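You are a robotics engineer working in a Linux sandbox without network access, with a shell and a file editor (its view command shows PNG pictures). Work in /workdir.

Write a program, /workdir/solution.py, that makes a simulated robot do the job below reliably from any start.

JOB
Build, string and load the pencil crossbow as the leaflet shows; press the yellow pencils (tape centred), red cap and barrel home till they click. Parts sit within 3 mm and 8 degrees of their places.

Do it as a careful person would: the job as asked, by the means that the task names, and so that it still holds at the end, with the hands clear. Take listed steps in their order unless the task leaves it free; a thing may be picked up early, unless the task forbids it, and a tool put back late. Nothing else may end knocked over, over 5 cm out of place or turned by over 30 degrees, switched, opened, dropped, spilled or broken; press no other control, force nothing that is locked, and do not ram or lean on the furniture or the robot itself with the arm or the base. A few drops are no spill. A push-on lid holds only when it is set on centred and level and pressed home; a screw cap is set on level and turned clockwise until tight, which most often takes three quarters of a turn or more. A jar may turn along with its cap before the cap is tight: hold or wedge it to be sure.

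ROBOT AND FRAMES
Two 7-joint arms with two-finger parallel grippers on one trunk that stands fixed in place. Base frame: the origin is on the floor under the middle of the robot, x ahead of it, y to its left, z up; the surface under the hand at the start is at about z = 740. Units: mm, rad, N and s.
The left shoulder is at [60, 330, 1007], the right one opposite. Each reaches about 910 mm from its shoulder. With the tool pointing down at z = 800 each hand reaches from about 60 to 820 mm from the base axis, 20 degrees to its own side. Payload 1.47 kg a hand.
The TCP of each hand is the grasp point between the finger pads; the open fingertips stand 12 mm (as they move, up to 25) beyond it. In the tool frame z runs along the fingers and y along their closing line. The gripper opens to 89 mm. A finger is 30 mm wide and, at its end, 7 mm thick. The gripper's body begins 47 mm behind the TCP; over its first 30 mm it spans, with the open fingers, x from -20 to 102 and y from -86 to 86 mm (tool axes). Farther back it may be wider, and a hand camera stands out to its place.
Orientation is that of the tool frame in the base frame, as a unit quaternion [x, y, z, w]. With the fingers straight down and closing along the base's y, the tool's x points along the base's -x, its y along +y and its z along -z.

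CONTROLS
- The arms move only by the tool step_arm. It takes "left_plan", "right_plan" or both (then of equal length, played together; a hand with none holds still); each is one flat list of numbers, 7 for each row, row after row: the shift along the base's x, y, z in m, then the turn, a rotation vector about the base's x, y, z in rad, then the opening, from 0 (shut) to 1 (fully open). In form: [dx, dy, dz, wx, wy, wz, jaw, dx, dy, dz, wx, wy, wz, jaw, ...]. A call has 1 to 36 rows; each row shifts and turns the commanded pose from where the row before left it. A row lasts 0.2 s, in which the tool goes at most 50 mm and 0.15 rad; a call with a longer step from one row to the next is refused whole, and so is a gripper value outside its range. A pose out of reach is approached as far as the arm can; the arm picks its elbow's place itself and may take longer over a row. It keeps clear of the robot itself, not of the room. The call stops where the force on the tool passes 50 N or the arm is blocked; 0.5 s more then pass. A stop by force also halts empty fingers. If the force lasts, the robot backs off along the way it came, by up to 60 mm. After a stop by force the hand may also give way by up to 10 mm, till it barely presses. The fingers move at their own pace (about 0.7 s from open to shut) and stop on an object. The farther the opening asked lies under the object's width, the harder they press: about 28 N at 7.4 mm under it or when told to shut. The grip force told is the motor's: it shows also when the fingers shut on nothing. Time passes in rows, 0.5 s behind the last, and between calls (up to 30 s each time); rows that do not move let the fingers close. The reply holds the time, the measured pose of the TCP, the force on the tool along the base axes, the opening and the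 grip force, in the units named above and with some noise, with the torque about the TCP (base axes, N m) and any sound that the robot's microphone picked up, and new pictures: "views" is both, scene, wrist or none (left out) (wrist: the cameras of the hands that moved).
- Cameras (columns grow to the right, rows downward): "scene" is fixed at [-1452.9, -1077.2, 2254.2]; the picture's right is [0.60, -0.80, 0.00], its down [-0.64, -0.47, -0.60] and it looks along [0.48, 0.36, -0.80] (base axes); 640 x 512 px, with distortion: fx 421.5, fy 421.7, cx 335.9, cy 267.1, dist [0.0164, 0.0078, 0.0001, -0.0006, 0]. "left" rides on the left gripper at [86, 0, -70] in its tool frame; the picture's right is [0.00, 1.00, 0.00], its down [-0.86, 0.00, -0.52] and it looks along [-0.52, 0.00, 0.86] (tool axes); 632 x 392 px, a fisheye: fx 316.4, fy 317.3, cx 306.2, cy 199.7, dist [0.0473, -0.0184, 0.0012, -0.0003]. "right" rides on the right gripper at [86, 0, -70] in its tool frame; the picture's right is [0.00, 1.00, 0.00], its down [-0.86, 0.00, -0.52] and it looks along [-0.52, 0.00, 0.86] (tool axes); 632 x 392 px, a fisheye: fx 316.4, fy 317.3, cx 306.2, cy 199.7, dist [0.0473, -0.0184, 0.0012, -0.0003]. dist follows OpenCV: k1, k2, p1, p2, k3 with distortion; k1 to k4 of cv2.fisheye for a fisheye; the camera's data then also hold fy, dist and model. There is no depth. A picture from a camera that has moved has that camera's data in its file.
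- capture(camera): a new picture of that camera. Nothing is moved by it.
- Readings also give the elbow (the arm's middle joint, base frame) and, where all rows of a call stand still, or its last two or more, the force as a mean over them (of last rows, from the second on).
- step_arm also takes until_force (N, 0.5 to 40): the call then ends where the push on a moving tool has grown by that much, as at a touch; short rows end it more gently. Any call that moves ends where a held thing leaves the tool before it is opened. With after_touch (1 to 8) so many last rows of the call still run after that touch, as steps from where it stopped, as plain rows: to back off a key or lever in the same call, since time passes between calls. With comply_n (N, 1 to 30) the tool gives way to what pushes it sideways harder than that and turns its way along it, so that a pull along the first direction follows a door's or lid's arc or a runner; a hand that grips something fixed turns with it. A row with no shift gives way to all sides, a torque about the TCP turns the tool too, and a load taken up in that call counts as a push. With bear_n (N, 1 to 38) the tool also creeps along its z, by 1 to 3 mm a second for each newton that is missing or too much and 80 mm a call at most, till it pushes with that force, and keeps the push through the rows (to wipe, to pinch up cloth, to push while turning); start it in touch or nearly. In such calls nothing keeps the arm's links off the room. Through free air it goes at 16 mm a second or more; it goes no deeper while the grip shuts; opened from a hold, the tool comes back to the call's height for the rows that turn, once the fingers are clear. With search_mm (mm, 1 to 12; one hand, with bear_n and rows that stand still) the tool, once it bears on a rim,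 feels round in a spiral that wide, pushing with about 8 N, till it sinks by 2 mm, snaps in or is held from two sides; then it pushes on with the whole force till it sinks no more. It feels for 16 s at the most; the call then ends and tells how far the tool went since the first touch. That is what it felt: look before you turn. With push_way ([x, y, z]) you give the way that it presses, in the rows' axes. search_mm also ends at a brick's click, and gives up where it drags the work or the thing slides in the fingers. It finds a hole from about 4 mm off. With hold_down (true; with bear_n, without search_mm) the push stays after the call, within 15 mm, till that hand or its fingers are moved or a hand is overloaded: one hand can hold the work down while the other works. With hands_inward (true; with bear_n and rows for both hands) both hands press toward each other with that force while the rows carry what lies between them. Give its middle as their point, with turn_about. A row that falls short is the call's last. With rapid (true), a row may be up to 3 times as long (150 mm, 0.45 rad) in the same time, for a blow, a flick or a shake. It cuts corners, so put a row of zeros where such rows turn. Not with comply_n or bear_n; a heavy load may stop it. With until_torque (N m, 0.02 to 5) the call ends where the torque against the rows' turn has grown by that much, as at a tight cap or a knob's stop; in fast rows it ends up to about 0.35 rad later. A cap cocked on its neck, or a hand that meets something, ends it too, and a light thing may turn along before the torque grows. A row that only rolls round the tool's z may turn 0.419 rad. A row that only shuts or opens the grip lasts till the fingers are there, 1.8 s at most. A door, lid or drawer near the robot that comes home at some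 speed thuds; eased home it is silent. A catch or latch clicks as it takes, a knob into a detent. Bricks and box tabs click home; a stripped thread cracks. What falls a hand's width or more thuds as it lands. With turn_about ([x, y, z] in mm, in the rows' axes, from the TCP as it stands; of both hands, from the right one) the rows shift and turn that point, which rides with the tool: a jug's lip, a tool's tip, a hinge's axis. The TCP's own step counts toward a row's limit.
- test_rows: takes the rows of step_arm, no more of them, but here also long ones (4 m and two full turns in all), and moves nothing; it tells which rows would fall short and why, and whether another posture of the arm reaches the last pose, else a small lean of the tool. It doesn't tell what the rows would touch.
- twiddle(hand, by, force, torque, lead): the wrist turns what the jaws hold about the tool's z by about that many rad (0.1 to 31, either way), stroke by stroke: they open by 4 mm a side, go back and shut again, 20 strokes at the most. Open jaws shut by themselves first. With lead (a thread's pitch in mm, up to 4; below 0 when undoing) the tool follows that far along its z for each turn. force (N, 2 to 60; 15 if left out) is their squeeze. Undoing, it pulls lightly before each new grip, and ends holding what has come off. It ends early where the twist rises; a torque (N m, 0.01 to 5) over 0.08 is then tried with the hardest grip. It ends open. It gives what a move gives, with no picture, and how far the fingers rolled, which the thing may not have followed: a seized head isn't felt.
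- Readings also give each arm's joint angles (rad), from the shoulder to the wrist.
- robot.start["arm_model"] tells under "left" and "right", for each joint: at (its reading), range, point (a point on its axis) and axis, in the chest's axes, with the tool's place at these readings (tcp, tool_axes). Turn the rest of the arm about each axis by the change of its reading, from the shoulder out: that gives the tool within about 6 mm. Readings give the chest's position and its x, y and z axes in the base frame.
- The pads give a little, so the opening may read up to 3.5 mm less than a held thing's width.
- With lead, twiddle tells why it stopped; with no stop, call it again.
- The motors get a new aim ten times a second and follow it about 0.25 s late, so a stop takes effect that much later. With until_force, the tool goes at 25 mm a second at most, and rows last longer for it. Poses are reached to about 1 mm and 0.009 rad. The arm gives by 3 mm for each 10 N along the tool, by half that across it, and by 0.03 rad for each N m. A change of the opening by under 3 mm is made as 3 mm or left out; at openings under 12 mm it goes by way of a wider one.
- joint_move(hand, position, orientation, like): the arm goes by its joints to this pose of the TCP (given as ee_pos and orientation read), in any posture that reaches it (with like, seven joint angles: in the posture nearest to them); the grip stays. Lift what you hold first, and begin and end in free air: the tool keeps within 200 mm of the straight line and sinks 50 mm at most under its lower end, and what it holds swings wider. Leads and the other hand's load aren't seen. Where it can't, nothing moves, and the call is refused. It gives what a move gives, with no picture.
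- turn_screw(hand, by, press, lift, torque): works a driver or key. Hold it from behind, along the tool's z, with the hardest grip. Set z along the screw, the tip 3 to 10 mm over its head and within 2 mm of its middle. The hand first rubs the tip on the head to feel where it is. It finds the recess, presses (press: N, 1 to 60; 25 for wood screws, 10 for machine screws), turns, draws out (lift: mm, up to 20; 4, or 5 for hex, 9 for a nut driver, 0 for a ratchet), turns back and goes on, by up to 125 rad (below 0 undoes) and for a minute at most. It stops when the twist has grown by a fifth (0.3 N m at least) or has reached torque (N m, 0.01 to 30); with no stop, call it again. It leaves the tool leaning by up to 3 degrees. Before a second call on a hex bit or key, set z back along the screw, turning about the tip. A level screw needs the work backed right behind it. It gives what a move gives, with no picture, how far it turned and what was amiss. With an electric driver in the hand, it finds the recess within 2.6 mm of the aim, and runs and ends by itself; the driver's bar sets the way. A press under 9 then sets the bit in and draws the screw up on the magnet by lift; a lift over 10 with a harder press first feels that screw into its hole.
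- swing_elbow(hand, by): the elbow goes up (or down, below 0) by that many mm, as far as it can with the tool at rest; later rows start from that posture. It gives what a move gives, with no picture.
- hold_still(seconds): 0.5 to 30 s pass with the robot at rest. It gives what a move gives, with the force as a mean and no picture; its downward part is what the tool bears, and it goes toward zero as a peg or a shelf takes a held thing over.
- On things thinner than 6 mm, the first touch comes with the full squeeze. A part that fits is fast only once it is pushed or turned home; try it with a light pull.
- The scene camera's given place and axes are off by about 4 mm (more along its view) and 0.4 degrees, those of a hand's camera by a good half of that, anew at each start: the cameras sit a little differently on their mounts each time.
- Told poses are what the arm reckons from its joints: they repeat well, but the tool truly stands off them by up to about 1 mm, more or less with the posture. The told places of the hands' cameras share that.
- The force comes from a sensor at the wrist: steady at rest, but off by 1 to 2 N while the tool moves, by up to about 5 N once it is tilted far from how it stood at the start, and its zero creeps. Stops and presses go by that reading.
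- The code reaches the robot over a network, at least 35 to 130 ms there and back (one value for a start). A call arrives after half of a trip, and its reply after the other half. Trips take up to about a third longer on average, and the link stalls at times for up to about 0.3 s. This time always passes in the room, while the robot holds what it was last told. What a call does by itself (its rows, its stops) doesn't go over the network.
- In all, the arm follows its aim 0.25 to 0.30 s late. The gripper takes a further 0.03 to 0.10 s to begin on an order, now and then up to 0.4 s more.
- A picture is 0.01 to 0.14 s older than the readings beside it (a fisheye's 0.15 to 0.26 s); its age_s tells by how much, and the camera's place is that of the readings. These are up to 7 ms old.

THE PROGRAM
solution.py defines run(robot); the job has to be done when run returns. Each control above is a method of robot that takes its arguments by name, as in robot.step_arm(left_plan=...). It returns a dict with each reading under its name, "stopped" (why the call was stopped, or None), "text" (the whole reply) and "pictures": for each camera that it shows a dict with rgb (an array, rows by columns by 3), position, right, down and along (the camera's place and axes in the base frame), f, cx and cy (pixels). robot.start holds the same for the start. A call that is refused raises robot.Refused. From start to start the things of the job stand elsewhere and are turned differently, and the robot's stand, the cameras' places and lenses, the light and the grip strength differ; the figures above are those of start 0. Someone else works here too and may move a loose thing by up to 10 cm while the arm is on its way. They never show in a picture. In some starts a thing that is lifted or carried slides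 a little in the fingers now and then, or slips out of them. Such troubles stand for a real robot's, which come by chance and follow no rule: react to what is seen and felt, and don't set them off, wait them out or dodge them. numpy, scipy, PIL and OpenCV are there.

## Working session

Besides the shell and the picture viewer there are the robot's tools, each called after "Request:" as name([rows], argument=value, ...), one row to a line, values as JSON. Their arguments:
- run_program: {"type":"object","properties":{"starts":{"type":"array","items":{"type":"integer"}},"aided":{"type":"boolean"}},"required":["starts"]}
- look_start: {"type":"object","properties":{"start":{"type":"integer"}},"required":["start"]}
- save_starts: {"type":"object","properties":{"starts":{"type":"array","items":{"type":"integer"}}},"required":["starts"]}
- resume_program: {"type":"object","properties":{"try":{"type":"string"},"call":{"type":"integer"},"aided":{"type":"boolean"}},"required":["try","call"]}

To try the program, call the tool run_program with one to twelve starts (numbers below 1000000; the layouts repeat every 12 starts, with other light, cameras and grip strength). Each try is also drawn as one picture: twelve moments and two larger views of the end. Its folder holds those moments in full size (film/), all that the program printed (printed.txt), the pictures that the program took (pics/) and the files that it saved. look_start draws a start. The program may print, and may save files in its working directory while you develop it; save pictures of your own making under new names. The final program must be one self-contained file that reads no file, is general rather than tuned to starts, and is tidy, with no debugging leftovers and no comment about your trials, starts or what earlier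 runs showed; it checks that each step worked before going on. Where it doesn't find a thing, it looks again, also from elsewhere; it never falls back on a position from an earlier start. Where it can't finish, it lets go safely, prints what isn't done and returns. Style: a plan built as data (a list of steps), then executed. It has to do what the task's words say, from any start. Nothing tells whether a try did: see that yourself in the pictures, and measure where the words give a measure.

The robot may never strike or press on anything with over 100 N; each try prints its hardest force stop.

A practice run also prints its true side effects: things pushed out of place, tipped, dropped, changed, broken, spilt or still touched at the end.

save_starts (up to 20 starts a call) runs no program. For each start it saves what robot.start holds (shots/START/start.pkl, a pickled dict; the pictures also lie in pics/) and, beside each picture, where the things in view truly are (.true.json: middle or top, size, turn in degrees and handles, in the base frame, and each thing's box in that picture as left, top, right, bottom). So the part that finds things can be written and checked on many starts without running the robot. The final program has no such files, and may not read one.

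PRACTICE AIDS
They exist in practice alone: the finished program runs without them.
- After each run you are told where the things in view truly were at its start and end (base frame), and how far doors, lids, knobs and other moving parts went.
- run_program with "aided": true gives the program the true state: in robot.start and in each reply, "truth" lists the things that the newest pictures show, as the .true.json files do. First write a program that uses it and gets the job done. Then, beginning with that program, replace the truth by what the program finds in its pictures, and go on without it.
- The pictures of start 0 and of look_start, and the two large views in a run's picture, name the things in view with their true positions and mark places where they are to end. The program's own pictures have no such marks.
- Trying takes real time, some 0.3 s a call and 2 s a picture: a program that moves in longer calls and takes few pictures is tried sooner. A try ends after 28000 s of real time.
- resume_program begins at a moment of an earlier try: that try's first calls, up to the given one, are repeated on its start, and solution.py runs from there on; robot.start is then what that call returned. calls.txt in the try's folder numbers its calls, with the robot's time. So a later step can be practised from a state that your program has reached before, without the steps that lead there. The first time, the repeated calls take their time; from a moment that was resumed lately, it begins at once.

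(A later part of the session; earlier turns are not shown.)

View /workdir/v/a.png

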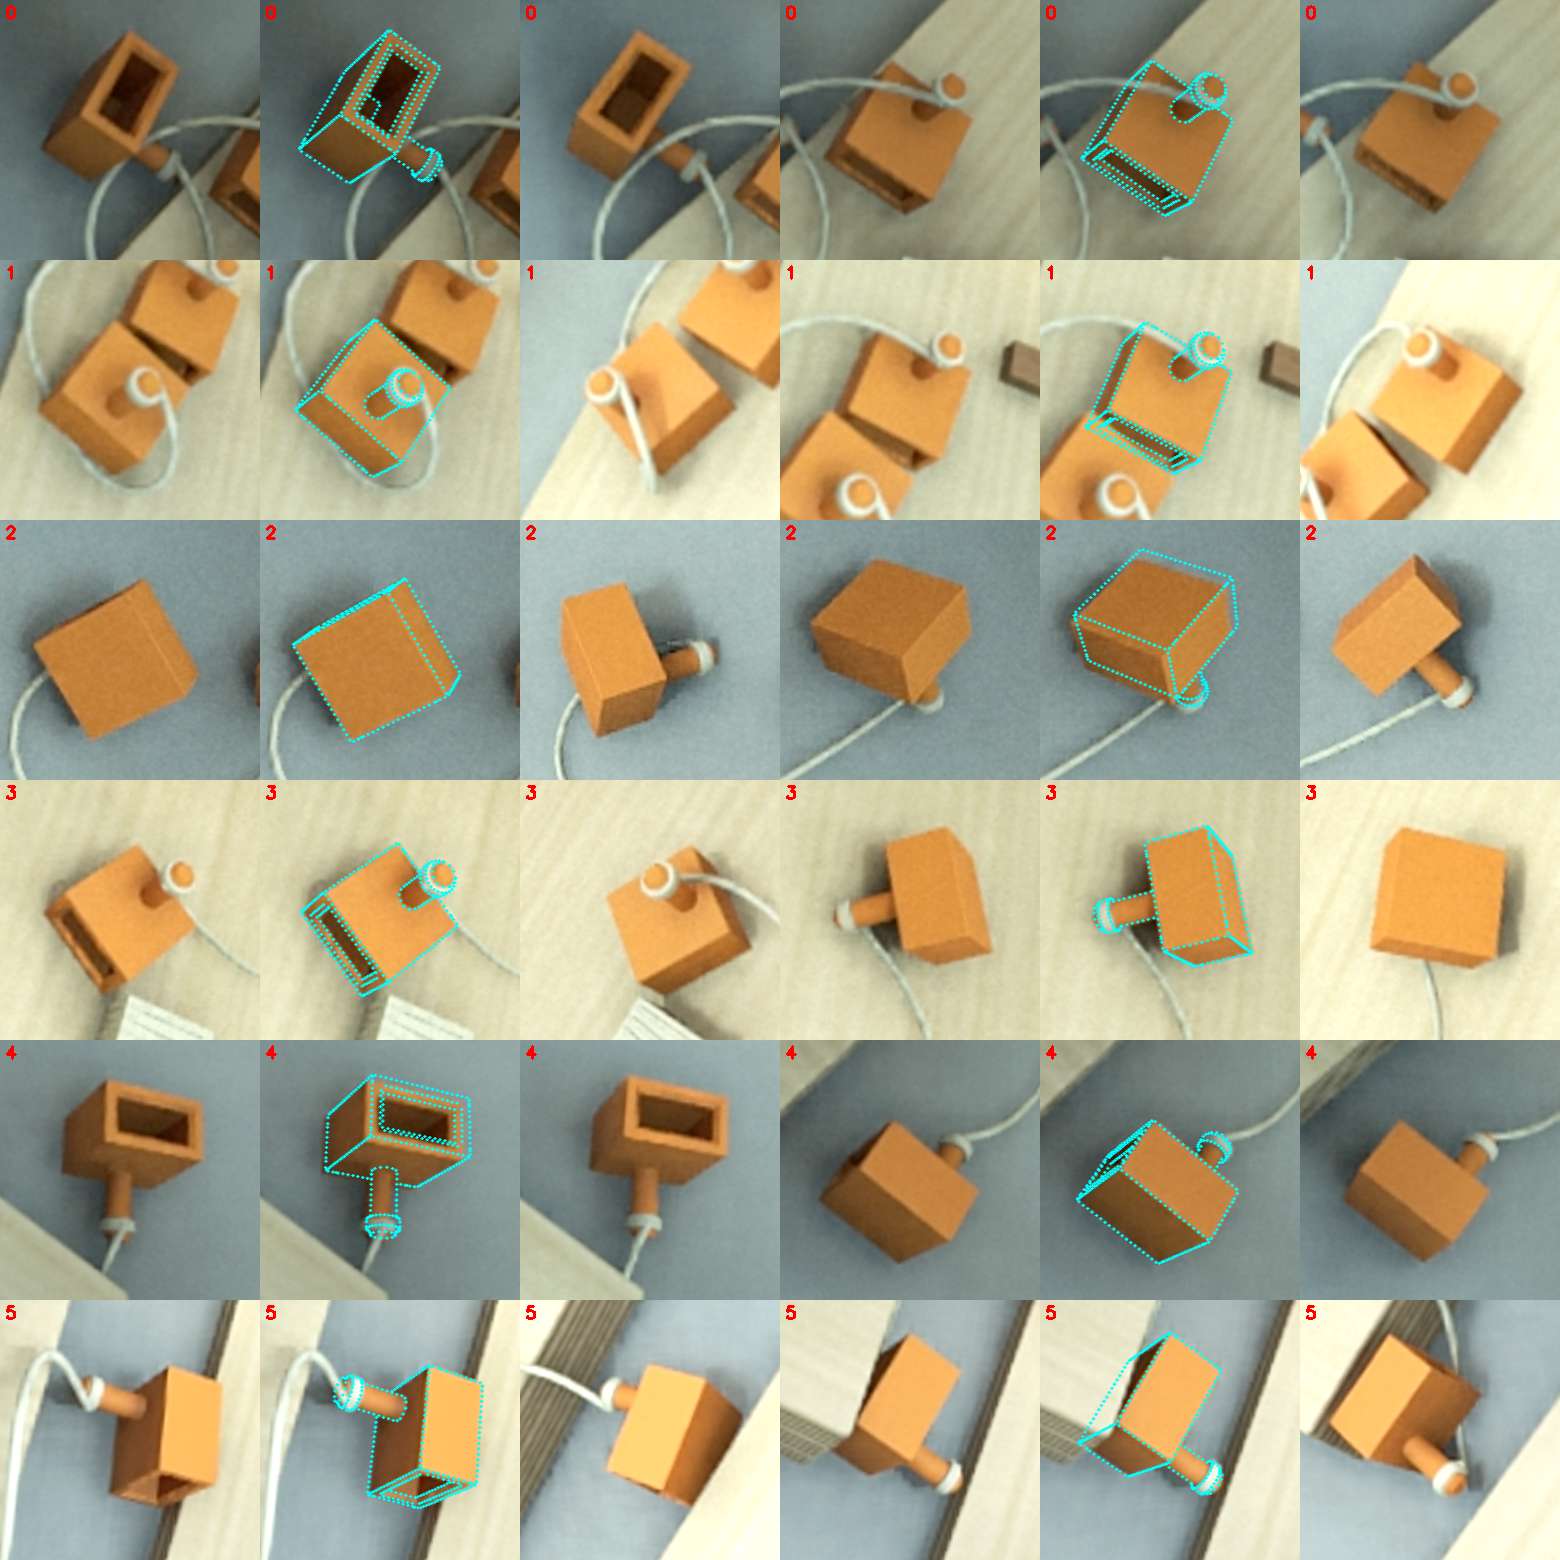

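View /workdir/v/b.png

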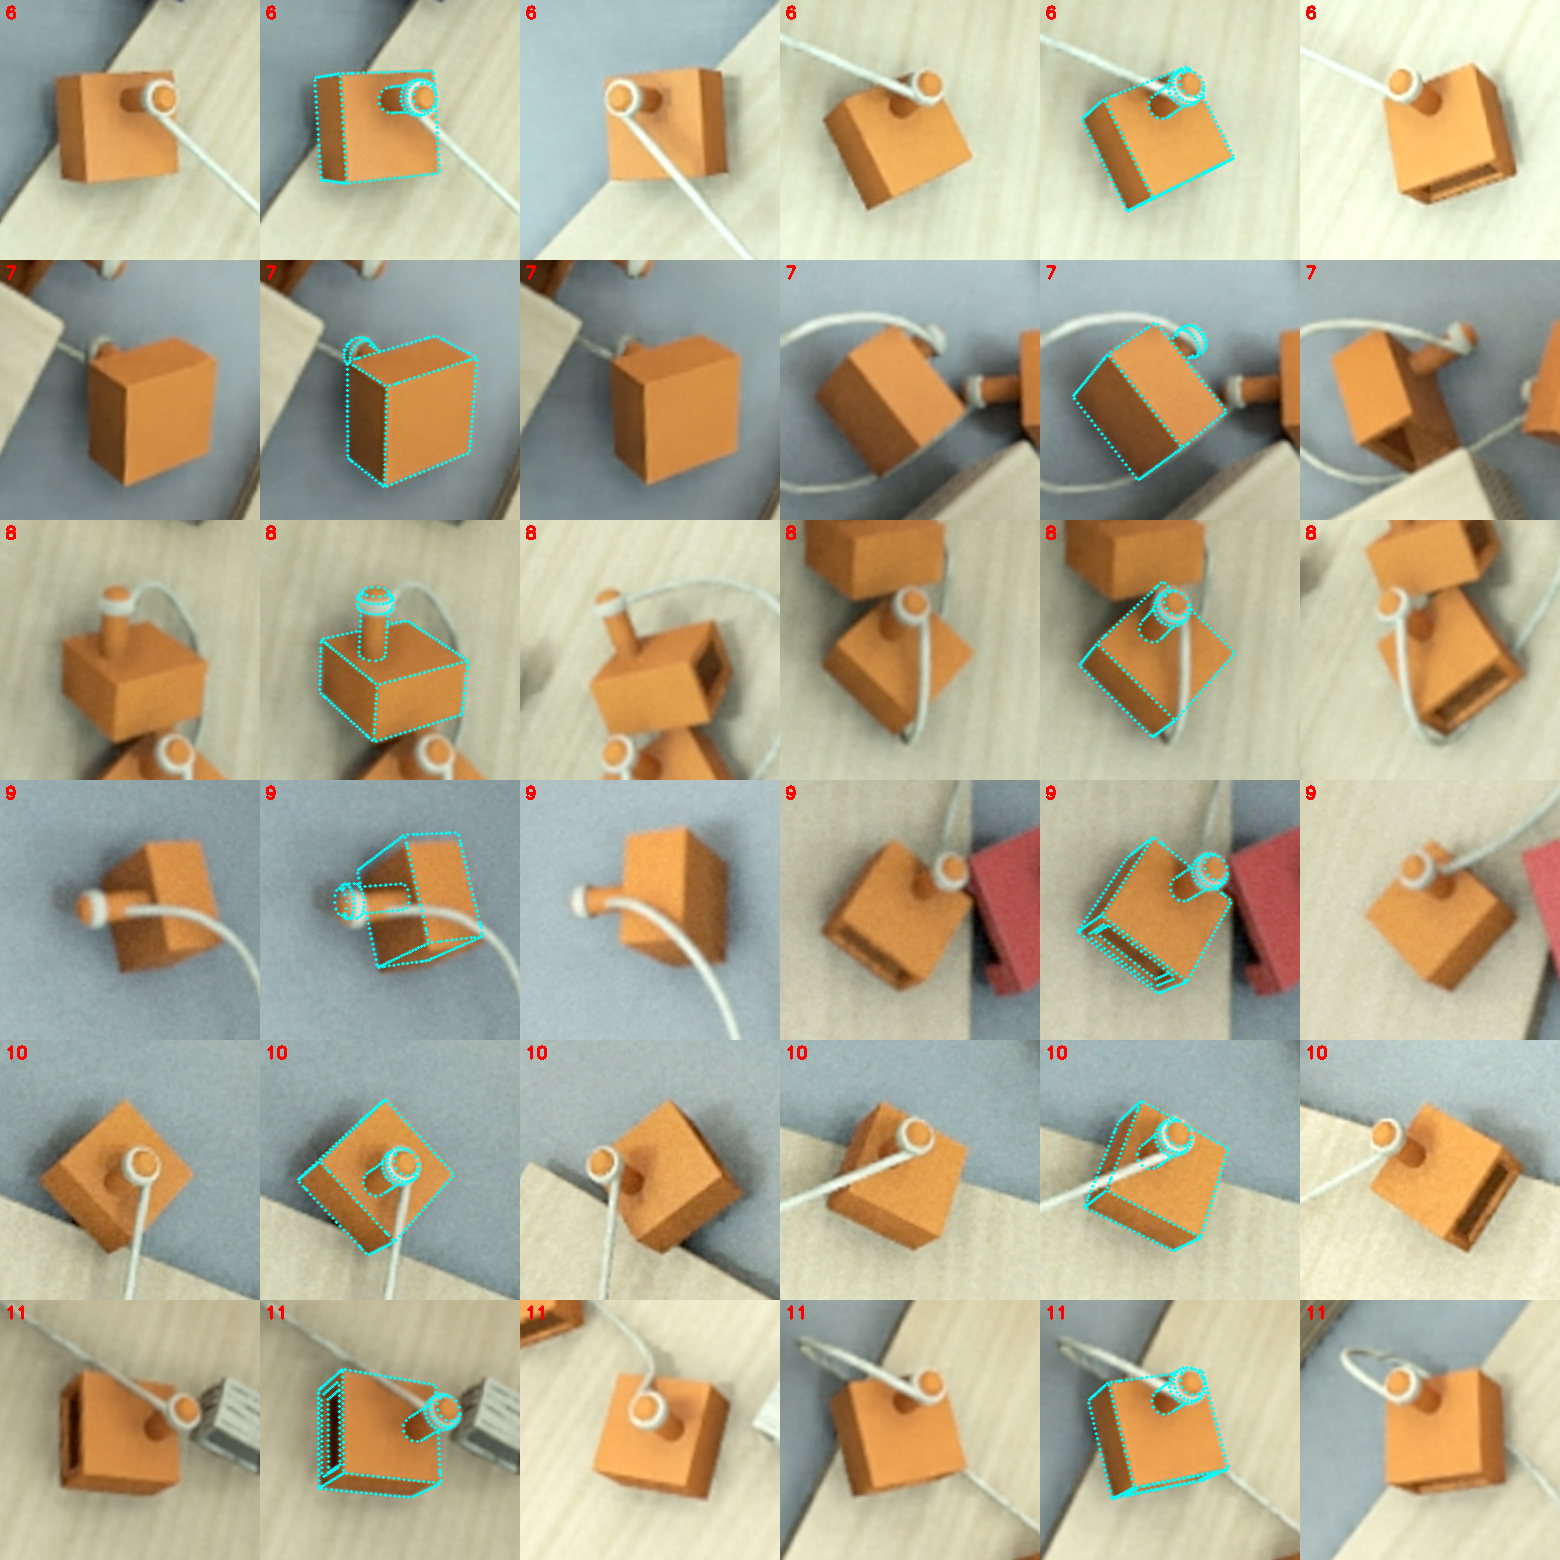

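```bash
cd /workdir && for r in 010 011 012 013; do echo "=== $r"; sed -n '/^def run(robot)/,$p' runs/${r}_start0/solution.py | cut -c1-260; done
```

```text
=== 010
def run(robot):
    t0=time.time()
    robot=Proxy(robot); rig=Rig(robot); L,R=rig.arms['left'],rig.arms['right']
    J=shift(391,184,740)@turn(EZ,-94)@shift(45)
    jig=Body(SHAPES['jig'],J,[30,30,.3,.001,.001,.5]); vs=[]
    travel(R,PARK['right'])
    for a,sg in ((L,1),(R,-1)):
        P=apply(J,[-10,0,55]); y0=heading(P-SHOULDER[a.hand])
        for i,(dy,pitch,polar,side,dist) in enumerate([(30,0,20,0,200),(30,25,25,0,170),(90,0,30,20,150),(150,0,35,-15,150),(210,0,35,10,150)]):
            T=eye_pose(a,P,y0+sg*dy,pitch,polar,side,dist)
            if i==0: travel(a,T,rest=1); vs.append(a.look())
            else: vs.append(a.look(T))
            keep(vs[-1],'jig')
        travel(a,PARK[a.hand])
    fs=[Body(fingers(89.3),np.eye(4),[.3,.3,.3,.003,.003,.003],hand=h,colour='black') for h in HANDS]
    fit([jig]+fs,vs,(10,8,6,4,3,2,1.5,1.5),calibrate=True)
    log('jig',rel(J,jig.T),jig.score,[(rel(np.eye(4),f.T),f.score) for f in fs],L.mount.error,R.mount.error,np.std([v.error for v in vs],0))
    J=jig.T; S={'jig':J}
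    seeds={'saddle':shift(350,-267,740)@turn(EZ,-61),'yellow1':shift(383,497,764.5)@turn(EZ,2),'yellow2':shift(382,537,764.5)@turn(EZ,2),'green1':shift(385,417,764.5)@turn(EZ,2),'green2':shift(384,457,764.5)@turn(EZ,2),
           'barrel':shift(446,378,765)@turn(EZ,2),'dart':shift(320,375,766)@turn(EZ,-178)@shift(31.5)}
    v=inspect_(R,[350,-267,750],S,-60); S['saddle']=fit([Body(SHAPES['saddle'],seeds['saddle'],LOOSE)],v).T; log('saddle',rel(seeds['saddle'],S['saddle']))
    G=G_at((0,0,19.5),28,12,yaw=0)
    H=pick(R,S['saddle'],G,28,'saddle')
    goal=J@shift(z=47.7)
    travel(R,raised(goal@inverse(H),25),rest=1); H,_=inhand(R,H,'saddle',S,'saddle')
    T=goal@inverse(H); R.settle(raised(T,8)); guarded(R,raised(T,-2),4,ref=T); R.set_jaw(35); R.move(raised(T,40)); S['saddle']=goal
    v=keep(R.look(),'after'); b=fit([Body(SHAPES['saddle'],goal,LOOSE),Body(SHAPES['jig'],J)],[v]); log('placed',rel(goal,b.T),b.score); tr(robot,'saddle')
    travel(R,PARK['right'])
    v=inspect_(L,[380,440,765],S,180,((25,-20,200),(25,20,200),(42,0,200)))
    bs={k:Body(SHAPES[k.rstrip('12')],T,[30,30,30,.001,.1,.1]) for k,T in seeds.items() if k!='saddle'}
    fit(list(bs.values()),v)
    for k,b in bs.items(): S[k]=b.T; log(k,rel(seeds[k],b.T),round(b.score,2))
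    checkpoint(robot,rig,S,'saddle')
    for k,x,below,drop in (('yellow1',4.2,5,0),('yellow2',-4.2,3,6.8)):
        H=pick(L,S[k],G_at((-71,0,0),8,below),8,k)
        goal=J@shift(x,0,56.2)@turn(EZ,90)
        travel(L,raised(goal@inverse(H),25),rest=1); H,_=inhand(L,H,'yellow',S,k)
        T=goal@inverse(H); L.settle(raised(T,12)); guarded(L,raised(T,drop-1),2,ref=T); keep(L.look(),'low'); L.set_jaw(14); L.move(raised(T,40)); S[k]=goal
        v=inspect_(L,apply(J,[0,0,56]),S,170,tag='after'); b=fit([Body(SHAPES['yellow'],goal,[30,30,30,.001,.1,.1]),Body(SHAPES['jig'],J)],v,screens=bodies(S,'jig',k)); log('placed',rel(goal,b.T),b.score); tr(robot,'taped')
        checkpoint(robot,rig,S,k+'laid')
        T=J@G_at((0,0,59.7),38,0,yaw=180); L.jaw=38; travel(L,raised(T,10)); L.set_jaw(38); L.settle(raised(T,6))
        for f in (2,4,6,8,8): guarded(L,raised(T,-12),f,mm=.6,ref=T)
        L.move(raised(T,40)); L.jaw=89
        v=inspect_(L,apply(J,[0,0,56]),S,170,tag='after'); b=fit([Body(SHAPES['yellow'],goal,[30,30,30,.001,.1,.1]),Body(SHAPES['jig'],J)],v,screens=bodies(S,'jig',k)); log('pressed',rel(goal,b.T),b.score); tr(robot,'taped','jig')
        checkpoint(robot,rig,S,k)
    log('real',time.time()-t0,'sim',rig.reply['clock'],'calls',robot.n)
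=== 011
def run(robot):
    t0=time.time()
    robot=Proxy(robot); rig,S=restore(robot,'/workdir/runs/010_start0/cp_yellow2.pkl'); L,R=rig.arms['left'],rig.arms['right']
    J=S['jig']
    for k in ('saddle','yellow1','yellow2'): S[k]=raised(S[k],.3)
    ROD=[30,30,30,.001,.1,.1]
    def check(a,k,goal,yaw,P=None,sp=LOOSE):
        j=a.jaw; a.jaw=89
        v=inspect_(a,goal[:3,3] if P is None else P,S,yaw,tag='after'+k); b=fit([Body(SHAPES[k.rstrip('12')],goal,sp),Body(SHAPES['jig'],J)],v,screens=bodies(S,'jig',k)); log('placed',k,rel(goal,b.T),round(b.score,2)); S[k]=b.T
    def press(a,T,op,forces):
        a.jaw=op; travel(a,raised(T,10)); a.set_jaw(op); a.settle(raised(T,5)); c=robot.heard
        for f in forces:
            guarded(a,raised(T,-15),f,mm=.8,ref=T)
            if robot.heard>c: break
        a.move(raised(T,30))
    press(L,J@G_at((0,0,60),38,0,yaw=180),38,(10,13,16,20,25))
    for k,y,below,drop in (('green1',4.2,5,0),('green2',-4.2,4,7.8)):
        H=pick(L,S[k],G_at((-15,0,0),8,below),8,k)
        goal=J@shift(-63.6,y,63.5)@turn(EZ,180)
        travel(L,raised(goal@inverse(H),25),rest=1); inhand(L,H,'green',S,k)
        T=goal@inverse(H); L.settle(raised(T,12)); guarded(L,raised(T,drop-1),2,ref=T); keep(L.look(),'low'); L.set_jaw(14); L.move(raised(T,40)); S[k]=goal
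        check(L,k,goal,180,sp=ROD); tr(robot,'stock')
    travel(L,PARK['left'])
    checkpoint(robot,rig,S,'green')
    R.jaw=89
    v=inspect_(R,[551,-160,754],S,-60,((20,-25,150),(20,25,150),(42,0,150))); best=[]
    for a in (-15,0,15):
      for c in (-15,0,15):
        best.append(fit([Body(SHAPES['cap'],shift(551,-160,754)@turn(EZ,111)@turn(EY,a)@turn(EX,c)@shift(-19,0,-8),LOOSE)],v,(12,10,8,6,4,3,2),settle=False))
    b=max(best,key=lambda b:b.score); fit([b],v); log('cap',b.T,b.score); S['cap']=b.T
    H=pick(R,S['cap'],G_at((0,0,9.2),34.2,7,yaw=0),34.2,'cap')
    goal=J@shift(z=61.8)
    travel(R,raised(goal@inverse(H),25),rest=1); H,_=inhand(R,H,'cap',S,'cap')
    T=goal@inverse(H); R.settle(raised(T,9)); 
    checkpoint(robot,rig,S,'capheld'); c=robot.heard
    for f in (2,5,10,15,20,25):
        guarded(R,raised(T,-12),f,ref=T)
        if robot.heard>c: break
    keep(R.look(),'low'); R.set_jaw(42); R.move(raised(T,40)); S['cap']=goal
    check(R,'cap',goal,-90); tr(robot,'cap','stock','taped','saddle')
    checkpoint(robot,rig,S,'cap')
    log('real',time.time()-t0,'sim',rig.reply['clock'],'calls',robot.n)
=== 012
def run(robot):
    t0=time.time()
    robot=Proxy(robot); rig,S=restore(robot,'/workdir/runs/011_start0/cp_cap.pkl'); L,R=rig.arms['left'],rig.arms['right']
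    J=S['jig']
    press(R,J@G_at((-2,0,72),0,0,yaw=90),0,(10,15,20,25,30,35))
    check(R,S,'cap',J@shift(z=61.8),-90); tr(robot,'cap')
    checkpoint(robot,rig,S,'cappressed')
    # band on the board
    B=locate(R,S,'band',[405,-88,755],0,[turn(EZ,a) for a in (0,)])
    H=pick(R,B,G_at((0,0,0),21.8,4,yaw=0)@shift(5,0,0),21.8,'band')
    goal=J@shift(0,53.8,56.9)@turn(EZ,90)
    log('tool yaw',stance(goal@inverse(H)))
    pre=goal@shift(87.5-53.8+7.1+6)
    travel(R,raised(pre@inverse(H),10),rest=1); H2,_=inhand(R,H,'band',S,'band')
    T=goal@inverse(H2); Tp=pre@inverse(H2); R.settle(Tp); keep(R.look(),'pre')
    checkpoint(robot,rig,dict(S,H=H2),'bandheld')
    for f in (2,4,8):
        if not guarded(R,T,f,ref=T): break
        keep(R.look(),'stop')
    keep(R.look(),'low'); R.set_jaw(30); R.move(raised(T,40))
    check(R,S,'band1',goal,-90); tr(robot,'band','jig')
    checkpoint(robot,rig,S,'band1')
    log('real',time.time()-t0,'sim',rig.reply['clock'],'calls',robot.n)
=== 013
def run(robot):
    t0=time.time()
    robot=Proxy(robot); rig,S=restore(robot,'/workdir/runs/012_start0/cp_cappressed.pkl'); L,R=rig.arms['left'],rig.arms['right']
    J=rejig(R,S,-90); S['cap']=J@shift(z=62.1)
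    R.jaw=89; v=inspect_(R,[405,-88,755],S,0,tag='findband')
    b=fit([Body(SHAPES['band'],shift(405,-88,755.1),FLAT)],v); B=b.T; log('band',B[:3],b.score)
    H=pick(R,B,G_at((0,0,0),21.8,4,yaw=0)@shift(5,0,0),21.8,'band')
    goal=J@shift(0,53.8,56.9)@turn(EZ,90)
    top=raised(goal@shift(24),9.56)
    travel(R,raised(top@inverse(H),5),rest=1); H2,_=inhand(R,H,'band',S,'band')
    R.settle(raised(top@inverse(H),2.5)); guarded(R,raised(top@inverse(H),-4),1.5,mm=.5,ref=top@inverse(H)); tr(robot,'band')
    p=rel(top,R.tool()@H); log('touch',p,'H2 says',rel(top,R.tool()@H2)); H=H@shift(z=-p[2])
    R.move(raised(R.tool(),3))
    d=87.5-53.8+7.1+3; pre=goal@shift(d)
    R.move(raised(pre@inverse(H),13),mm=15); R.move(pre@inverse(H),mm=8); R.settle(pre@inverse(H),.15)
    v=keep(R.look(),'pre',H=H,S=dict(S))
    bs=[Body(SHAPES['band'],H,[1,.5,.1,.01,.02,.01],hand='right')]+[Body(SHAPES['yellow'],S[k],[1,1,.1,.001,.001,.01]) for k in ('yellow1','yellow2')]
    fit(bs,[v],(3,2,1.5),screens=bodies(S,'yellow1','yellow2'),settle=False)
    log('band seen',rel(goal,v.tool()@bs[0].T),[rel(goal,b.T) for b in bs[1:]],[b.score for b in bs])
    checkpoint(robot,rig,dict(S,H=H),'bandheld')
    slide(R,H,goal,d)
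    keep(R.look(),'low'); R.set_jaw(30); R.move(raised(R.tool(),40))
    check(R,S,'band1',goal,-90); tr(robot,'band','jig')
    checkpoint(robot,rig,S,'band1')
    log('real',time.time()-t0,'sim',rig.reply['clock'],'calls',robot.n)
```

```bash
cd /workdir && for r in 011 012; do echo "=== $r"; cat runs/${r}_start0/log.txt | cut -c1-200 | head -75; done
```

```text
=== 011
  guarded 10 -> stopped in row 12  short [-0.1  -0.11 -1.11  0.24 -0.13  0.06] F [-0.7  0.2  1.2] clicks 0
  guarded 13 -> stopped in row 9 ( short [-0.08  0.29 -1.11 -0.07  0.2   0.06] F [-0.2  0.5  1.2] clicks 0
   # 174 222.7 {'heard': 'snap'}
  guarded 16 -> stopped in row 11  short [-0.07  0.39 -1.11 -0.07  0.2   0.06] F [-0.7  0.5  1.5] clicks 0
pick green1 opening 8.0 grip 28.3 force [0.2 0.2 0.3] [-0.19  0.42  0.08 -0.11 -0.16 -0.08]
inhand green [-0.02 -0.57  0.65  0.13  0.21 -0.01] score 0.65 0.68 view err [-0.02  0.16  0.32] [ 0.04 -0.01 -0.03] opening 8.0
  guarded 2 -> stopped in row 14  short [ 0.12 -0.28  0.67 -0.13  0.05  0.21] F [ 0.1 -0.1  0.2] clicks 0
placed green1 [-0.08 -0.23  0.39 -0.   -0.1  -0.2 ] 0.69
      truth stock pencil [384.0, 457.0, 765.0] 2.0 0 {}
      truth stock pencil [397.0, 202.0, 804.0] 86.0 0 {}
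pick green2 opening 8.0 grip 28.1 force [0.  0.  0.6] [ 0.01 -0.58  0.65 -0.35  0.22  0.08]
inhand green [-0.15  0.17  0.22  0.2   0.16 -0.09] score 0.65 0.7 view err [-0.04 -0.07  0.22] [ 0.03  0.01 -0.02] opening 8.0
  guarded 2 -> stopped in row 5 ( short [ 0.4  -0.18 -9.1   0.03 -0.08 -0.43] F [0.1 0.1 0.2] clicks 0
placed green2 [-0.11  0.11  0.61 -0.   -0.19  0.13] 0.74
      truth stock pencil [388.0, 203.0, 804.0] 86.0 0 {}
      truth stock pencil [396.0, 203.0, 804.0] 86.0 0 {}
CHECKPOINT green call 236 clock 295.9
cap [[  -0.36   -0.88    0.31  555.05]
 [   0.93   -0.34    0.11 -178.86]
 [   0.      0.33    0.94  746.25]
 [   0.      0.      0.      1.  ]] 0.7673169490413955
pick cap opening 34.6 grip 28.2 force [-0.3  0.3  0. ] [ 0.24  0.09  0.38  0.33 -0.08  0.03]
inhand cap [-0.37  0.13 -0.37  0.56 -0.02  0.  ] score 0.64 0.75 view err [0.03 0.   0.44] [-0.02  0.01  0.03] opening 34.6
CHECKPOINT capheld call 263 clock 328.2
  guarded 2 -> stopped in row 10  short [-0.17 -0.07 -1.3   0.24  0.3  -0.14] F [-0.3  0.4  0.6] clicks 0
  guarded 5 -> stopped in row 5 ( short [-0.25  0.14 -1.3   0.15  0.06  0.1 ] F [0.  0.2 0.8] clicks 0
  guarded 10 -> stopped in row 8 ( short [-0.89 -0.31 -1.3   0.15  0.06  0.03] F [-0.3 -0.2  1.6] clicks 0
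  guarded 15 -> stopped in row 13  short [-0.46  0.06 -1.3   0.06 -0.18  0.03] F [0.2 0.2 1.6] clicks 0
  guarded 20 -> stopped in row 14  short [-0.6  -0.44 -1.2  -0.26 -0.01  0.1 ] F [0.1 0.  2.3] clicks 0
  guarded 25 -> None short [-1.44 -1.08 -0.3  -0.1  -0.18  0.03] F [-3.8 -5.  21.1] clicks 0
placed cap [-0.49  0.57  1.67  0.42 -0.06 -0.06] 0.78
      truth stock pencil [388.0, 203.0, 804.0] 86.0 0 {}
      truth stock pencil [396.0, 203.0, 804.0] 86.0 0 {}
      truth cross saddle [388.0, 140.0, 798.0] -94.0 0 {}
      truth taped pencil [388.0, 144.0, 797.0] -94.0 0 {}
      truth taped pencil [387.0, 135.0, 797.0] -94.0 0 {}
      truth cross cap [387.0, 121.0, 811.0] -94.0 0 {}
CHECKPOINT cap call 278 clock 355.9
real 199.17279148101807 sim 355.9 calls 278
=== 012
  guarded 10 -> stopped in row 16  short [ 0.47 -0.89 -0.62  0.53 -0.02  0.05] F [-0.6 -0.4  1.8] clicks 0
  guarded 15 -> stopped in row 14  short [ 0.45 -1.19 -0.52  0.3  -0.01  0.05] F [-0.7 -0.9  3. ] clicks 0
  guarded 20 -> stopped in row 19  short [ 0.45 -1.19 -0.52  0.31  0.1  -0.06] F [-0.6 -0.5  3.3] clicks 0
   # 290 382.0 {'heard': 'snap'}
  guarded 25 -> None short [ 0.24 -1.37  1.28  0.08  0.23 -0.06] F [-5.9 -6.4 24.3] clicks 0
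placed cap [ 1.01 -0.83  0.29  0.34 -0.42 -0.14] 0.61
      truth cross cap [386.0, 118.0, 810.0] -94.0 0 {}
CHECKPOINT cappressed call 297 clock 389.6
found band [[  0.99  -0.01  -0.13 405.58]
 [  0.01   1.    -0.   -88.36]
 [  0.13   0.     0.99 756.17]] 0.55
pick band opening 20.9 grip 27.9 force [-0.2  0.   0.1] [-0.3   0.1   0.21 -0.21 -0.08 -0.1 ]
tool yaw [445.96 134.52 817.57  -0.     0.     0.   176.02]
inhand band [-1.73 -0.21 -1.35 -0.03  7.51 -0.07] score 0.65 0.54 view err [0.61 1.66 0.32] [ 0.12 -0.05 -0.12] opening 20.9
CHECKPOINT bandheld call 326 clock 422.1
  guarded 2 -> stopped in row 8 ( short [41.64 -0.49  4.89  0.18  0.14  0.11] F [ 0.4 -0.4  0.3] clicks 0
  guarded 4 -> stopped in row 6 ( short [39.78  0.43  5.65  0.2   0.37 -0.01] F [-1.4 -2.2 -0.1] clicks 0
  guarded 8 -> None short [ 1.76 -0.65  1.3  -0.13  0.04 -0.37] F [ 3.1 -2.4 -0.7] clicks 0
placed band1 [ 0.56  0.81  0.82  0.95 -3.22  1.28] 0.43
      truth crossbow jig [360.0, 193.0, 774.0] -98.0 0 {}
      truth wound band [530.0, 202.0, 746.0] -32.0 0 {}
      truth wound band [443.0, 136.0, 795.0] -94.0 17 {}
      truth banded clothes peg [334.0, -55.0, 763.0] 116.0 0 {}
CHECKPOINT band1 call 341 clock 446.1
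real 94.96289134025574 sim 446.1 calls 341
```

```bash
cd /workdir && cat runs/010_start0/log.txt | cut -c1-170 | sed -n 3,60p; echo; for r in 016 017; do echo "=== $r"; sed -n '/^def run(robot)/,$p' runs/${r}_start0/solution.py | cut -c1-260; done; grep -v slide runs/018_start0/log.txt | cut -c1-170
```

```text
pick saddle opening 28.1 grip 28.1 force [ 0.   0.5 -0.2] [-0.03  0.26  0.19  0.01  0.22  0.1 ]
inhand saddle [-1.51 -0.17 -0.18  0.03 -0.55 -0.43] score 0.76 0.76 view err [-0.11 -0.49 -0.62] [-0.13  0.07  0.05] opening 28.1
   # 51 71.1 {'stopped': "stopped in row 10 (right hand): the force on the tool changed by as much as was asked; the commanded pose now lies on the row's line, as far alo
  guarded 4 -> stopped in row 10 (right hand): the force on the tool changed by as mu short [-0.54  0.17 -3.42 -0.31  0.22 -0.51] F [-0.4  0.8  0. ] clicks 0
placed [-1.23 -0.25 -0.94 -0.41  0.55 -0.21] 0.7779497821589819
      truth cross saddle [388.0, 140.0, 798.0] -94.0 0 {}
yellow1 [ 0.27  0.19 -0.76  0.   -0.06 -0.48] 0.77
yellow2 [ 0.54  0.43 -0.49  0.   -0.08 -0.51] 0.7
green1 [ 0.77 -0.49 -0.75 -0.   -0.04 -0.36] 0.79
green2 [ 0.6  -0.21 -0.79  0.   -0.01 -0.43] 0.75
barrel [ 1.05 -1.02 -0.38  0.   -0.05 -0.47] 0.88
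dart [-0.06  0.54 -0.44 -0.    0.42 -0.33] 0.76
CHECKPOINT saddle call 63 clock 87.4
pick yellow1 opening 8.0 grip 27.9 force [ 0.2  0.1 -0.1] [ 0.51  0.85  0.3  -0.   -0.06  0.38]
inhand yellow [ 0.1   0.21 -1.24  0.01  1.29  0.24] score 0.43 0.79 view err [-0.38 -0.28  0.16] [-0.01  0.09 -0.03] opening 8.0
  guarded 2 -> None short [ 0.26 -1.51  0.97 -0.1   0.15  0.35] F [-0.1  0.7  0.7] clicks 0
placed [ 0.68  0.07  0.45 -0.    0.05 -0.06] 0.7285116975379532
      truth taped pencil [382.0, 537.0, 765.0] -88.0 0 {}
      truth taped pencil [388.0, 135.0, 797.0] -94.0 0 {}
CHECKPOINT yellow1laid call 93 clock 118.0
   # 102 130.9 {'stopped': "stopped in row 10 (left hand): the force on the tool changed by as much as was asked; the commanded pose now lies on the row's line, as far al
  guarded 2 -> stopped in row 10 (left hand): the force on the tool changed by as muc short [-0.   -0.11 -1.21  0.08 -0.13  0.13] F [0.  0.2 0.4] clicks 0
   # 103 132.5 {'stopped': "stopped in row 5 (left hand): the force on the tool changed by as much as was asked; the commanded pose now lies on the row's line, as far alo
  guarded 4 -> stopped in row 5 (left hand): the force on the tool changed by as much short [-0.08  0.19 -1.11  0.08 -0.13  0.13] F [-0.1  0.2  0.5] clicks 0
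   # 104 134.3 {'stopped': "stopped in row 6 (left hand): the force on the tool changed by as much as was asked; the commanded pose now lies on the row's line, as far alo
  guarded 6 -> stopped in row 6 (left hand): the force on the tool changed by as much short [-0.07  0.39 -1.11 -0.01 -0.2   0.06] F [ 0.1 -0.2  0.5] clicks 0
   # 105 136.5 {'stopped': "stopped in row 8 (left hand): the force on the tool changed by as much as was asked; the commanded pose now lies on the row's line, as far alo
  guarded 8 -> stopped in row 8 (left hand): the force on the tool changed by as much short [-0.08  0.29 -1.11 -0.01 -0.2   0.06] F [ 0.1 -0.1  0.6] clicks 0
   # 106 138.7 {'stopped': "stopped in row 8 (left hand): the force on the tool changed by as much as was asked; the commanded pose now lies on the row's line, as far alo
  guarded 8 -> stopped in row 8 (left hand): the force on the tool changed by as much short [ 0.   -0.02 -1.21  0.08 -0.13  0.13] F [0.  0.4 0.4] clicks 0
pressed [ 0.47  0.08  0.67 -0.    0.02 -0.06] 0.7266056909399824
      truth crossbow jig [391.0, 184.0, 774.0] -94.0 0 {}
      truth taped pencil [382.0, 537.0, 765.0] -88.0 0 {}
      truth taped pencil [387.0, 135.0, 797.0] -94.0 0 {}
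CHECKPOINT yellow1 call 113 clock 145.8
pick yellow2 opening 8.0 grip 27.7 force [0.  0.2 0.5] [0.18 0.12 0.84 0.22 0.15 0.  ]
inhand yellow [ 0.14 -0.17  2.04 -0.07 -1.49 -0.04] score 0.61 0.79 view err [-0.42 -0.08  0.5 ] [ 0.03  0.07 -0.  ] opening 8.0
   # 134 170.1 {'stopped': "stopped in row 5 (left hand): the force on the tool changed by as much as was asked; the commanded pose now lies on the row's line, as far alo
  guarded 2 -> stopped in row 5 (left hand): the force on the tool changed by as much short [ 0.04  0.   -9.12 -0.04  0.07 -0.14] F [0.1 0.2 0.3] clicks 0
placed [-0.05  0.16  0.42 -0.    0.06  0.17] 0.6754795318987679
      truth taped pencil [388.0, 144.0, 797.0] -94.0 0 {}
      truth taped pencil [387.0, 135.0, 797.0] -94.0 0 {}
CHECKPOINT yellow2laid call 143 clock 176.6
   # 152 189.1 {'stopped': "stopped in row 11 (left hand): the force on the tool changed by as much as was asked; the commanded pose now lies on the row's line, as far al
  guarded 2 -> stopped in row 11 (left hand): the force on the tool changed by as muc short [ 0.52  0.15 -1.31  0.08  0.04  0.22] F [0.  0.  0.2] clicks 0
   # 153 190.6 {'stopped': "stopped in row 5 (left hand): the force on the tool changed by as much as was asked; the commanded pose now lies on the row's line, as far alo
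  guarded 4 -> stopped in row 5 (left hand): the force on the tool changed by as much short [ 0.43  0.36 -1.31  0.08  0.04  0.22] F [0.  0.1 0.4] clicks 0
   # 154 192.4 {'stopped': "stopped in row 6 (left hand): the force on the tool changed by as much as was asked; the commanded pose now lies on the row's line, as far alo
  guarded 6 -> stopped in row 6 (left hand): the force on the tool changed by as much short [ 0.52  0.15 -1.31  0.08  0.04  0.22] F [0.2 0.1 0.3] clicks 0
   # 155 194.5 {'stopped': "stopped in row 8 (left hand): the force on the tool changed by as much as was asked; the commanded pose now lies on the row's line, as far alo
  guarded 8 -> stopped in row 8 (left hand): the force on the tool changed by as much short [ 0.44  0.46 -1.31  0.01  0.12 -0.19] F [0.2 0.1 0.2] clicks 0
   # 156 196.6 {'stopped': "stopped in row 8 (left hand): the force on the tool changed by as much as was asked; the commanded pose now lies on the row's line, as far alo
  guarded 8 -> stopped in row 8 (left hand): the force on the tool changed by as much short [ 0.78 -0.37 -1.51  0.08  0.04 -0.19] F [-0.8  0.4  1.6] clicks 0
pressed [-0.08  0.13  0.4  -0.    0.03  0.09] 0.6543012149650572
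      truth crossbow jig [391.0, 184.0, 774.0] -94.0 0 {}
      truth taped pencil [388.0, 144.0, 797.0] -94.0 0 {}
      truth taped pencil [387.0, 135.0, 797.0] -94.0 0 {}
CHECKPOINT yellow2 call 163 clock 204.1

=== 016
def run(robot):
    t0=time.time()
    robot=Proxy(robot); rig,S=restore(robot,'/workdir/runs/015_start0/cp_tiphung.pkl'); L,R=rig.arms['left'],rig.arms['right']
    J=S['jig']; H=S.pop('H')
    L.move(raised(L.tool(),60)); travel(L,PARK['left'])
    goal=J@shift(0,79.3,56.6)@turn(EZ,90)          # +x outward
    Hf=H@turn(EZ,180); SHAPES['tipr']=Shape([apply(turn(EZ,180),p) for p in SHAPES['tip'].pieces],1.2)
    hang=J@shift(-115,55,26+6.7+141+70)@turn(EZ,90)
    R.move(hang@inverse(Hf),mm=15,rad=.07,rest=4); keep(R.look(),'hang'); tr(robot,'string')
    R.move(raised(R.tool(),-55),mm=10,rest=4); keep(R.look(),'hang'); tr(robot,'string')
    R.move(raised(R.tool(),-25),mm=5,rest=4); keep(R.look(),'hang'); tr(robot,'string')
    R.move(J@shift(-40,85,125)@turn(EZ,90)@inverse(Hf),mm=10,rest=2); keep(R.look(),'hang'); tr(robot,'string')
    mount(R,S,'tipr','tipr1',Hf,goal,87.5+11.5-79.3,6.7+3.46,back=4)
    check(R,S,'tipr1',goal,-90); tr(robot,'string','jig')
    checkpoint(robot,rig,S,'tip1')
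    log('real',time.time()-t0,'sim',rig.reply['clock'],'calls',robot.n)
=== 017
def run(robot):
    t0=time.time()
    robot=Proxy(robot); rig,S=restore(robot,'/workdir/runs/016_start0/cp_tip1.pkl'); L,R=rig.arms['left'],rig.arms['right']
    SHAPES['tipr']=Shape([apply(turn(EZ,180),p) for p in SHAPES['tip'].pieces],1.2)
    J=rejig(R,S,-90)
    R.jaw=89; v=inspect_(R,[444,242,780],S,-90,((20,-25,175),(20,25,175)),tag='findtip')
    bs=[fit([Body(SHAPES['tipr'],shift(444,242,772.8)@turn(EZ,-38+a),FLAT)],v,(8,6,4,3,2),screens=bodies(S)) for a in (0,90,180,270)]; log([b.score for b in bs])
    B=max(bs,key=lambda b:b.score).T; log(B)
    H=pick(R,B,G_at((0,0,0),23,4,yaw=180),23,'tip')
    R.move(raised(R.tool(),15)); F0=feel(R)
    goal=J@shift(0,-79.3,56.6)@turn(EZ,-90)
    R.move(J@shift(-50,0,100)@turn(EZ,-90)@inverse(H),mm=15,rad=.1,rest=3); log('F',R.force()-F0)
    R.move(J@shift(-10,-40,90)@turn(EZ,-90)@inverse(H),mm=15,rad=.1,rest=3); log('F',R.force()-F0)
    hold(L,J@shift(-150,-55,26)@turn(EY,-30)@G_at((0,0,0),0,0,yaw=90))
    checkpoint(robot,rig,dict(S,H=H),'tip2held')
    for y in (-50,-60,-70,-80,-90,-100):
        R.move(J@shift(0,y,75)@turn(EZ,-90)@inverse(H),mm=5,rest=3); log(y,'F',J[:3,:3].T@(R.force()-F0),L.force()); keep(R.look(),'pull'); tr(robot,'string tip')
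    mount(R,S,'tipr','tipr2',H,goal,87.5+11.5-79.3,6.7+3.46,back=4,limit=10)
    L.move(raised(L.tool(),40)); travel(L,PARK['left'])
    check(R,S,'tipr2',goal,-90); tr(robot,'string','jig')
    checkpoint(robot,rig,S,'tip2')
    log('real',time.time()-t0,'sim',rig.reply['clock'],'calls',robot.n)
jig moved [-0.36  0.48 -0.    0.    0.   -0.05] 0.71
[(array([[  1.  ,  -0.03,   0.  , 447.42],
       [  0.03,   1.  ,   0.  , 377.44],
       [ -0.  ,  -0.  ,   1.  , 765.08]]), np.float64(0.9243391117597015)), (array([[ -1.  ,   0.03,  -0.  , 289.68],
       [ -0.03,  -1.  ,  -0.  , 373.85],
       [ -0.  ,  -0.  ,   1.  , 766.25]]), np.float64(0.7934597370598789))]
pick barrel opening 8.4 grip 27.8 force [ 0.  -0.3  0. ] [ 0.78 -0.02  0.12 -0.23  0.02  0.14]
inhand barrel [-1.06 -0.34 -1.07  0.    1.12 -0.16] score 0.59 0.76 view err [0.04 0.03 0.57] [-0.03  0.01  0.01] opening 8.4
  guarded 2 -> stopped in row 8 ( short [ 0.51  0.06 -6.64 -0.01  0.03  0.  ] F [ 0.1 -0.5  0.5] clicks 0
placed barrel [-0.75  0.88  0.13  0.    0.27 -0.55] 0.79
      truth short barrel [378.0, 86.0, 815.0] 84.0 18 {}
  guarded 6 -> stopped in row 11  short [-0.1  -0.26 -0.34  0.29 -0.24 -0.18] F [ 0.  -0.3  0.8] clicks 0
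  guarded 10 -> stopped in row 8 ( short [ 0.32 -0.09 -0.34  0.29 -0.24 -0.18] F [0.1 0.  0.7] clicks 0
  guarded 15 -> stopped in row 10  short [ 0.41 -0.2  -0.34 -0.14  0.35 -0.18] F [0. 0. 1.] clicks 0
   # 637 807.6 {'heard': 'snap'}
  guarded 20 -> stopped in row 13  short [ 0.56 -0.72 -0.14 -0.17 -0.22  0.28] F [-1.1  1.6  3.1] clicks 0
jig moved [ 0.65  0.3  -0.    0.    0.    0.07] 0.75
placed barrel [0.38 0.14 0.71 0.   0.01 0.24] 0.76
      truth short barrel [379.0, 87.0, 815.0] 85.0 18 {}
CHECKPOINT barrel call 650 clock 818.1
pick dart opening 3.0 grip 25.6 force [-0.2 -0.2 -0.1] [-0.23  0.41 -0.44 -0.12  0.21  0.03]
[89.38  0.31 76.01  0.    0.01  0.24]
inhand dart [-0.55  0.26  0.53  0.    2.33 -0.23] score 0.71 0.83 view err [ 0.21 -0.67  0.31] [-0.03 -0.01  0.01] opening 3.0
  guarded 1 -> stopped in row 9 ( short [-0.25  0.42 -0.02  0.13 -0.09  0.18] F [-0.1 -0.8  0.8] clicks 0
touch [ 0.28  0.31  0.05 -0.13 -0.09 -0.18]
placed dart [ 0.72  0.08 -1.85 -0.01 -3.09  2.46] 0.22
      truth eraser-tipped dart [375.0, 38.0, 813.0] -95.0 5 {}
regrip 12.2 [ 0.1 -0.8  0. ]
placed dart [ 0.47 -1.07 -0.98  0.   -1.53 -0.97] 0.29
      truth eraser-tipped dart [376.0, 60.0, 814.0] -95.0 15 {}
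CHECKPOINT dart call 734 clock 922.5
[np.float64(0.5958935570083053), np.float64(0.3948975207194731)]
[[ -0.44  -0.9   -0.   330.33]
 [  0.9   -0.44   0.   -47.28]
 [ -0.    -0.     1.   755.32]
 [  0.     0.     0.     1.  ]]
pick peg opening 21.7 grip 27.8 force [-0.5  0.9 -0.4] [0.04 0.39 0.52 0.06 0.09 0.01]
```

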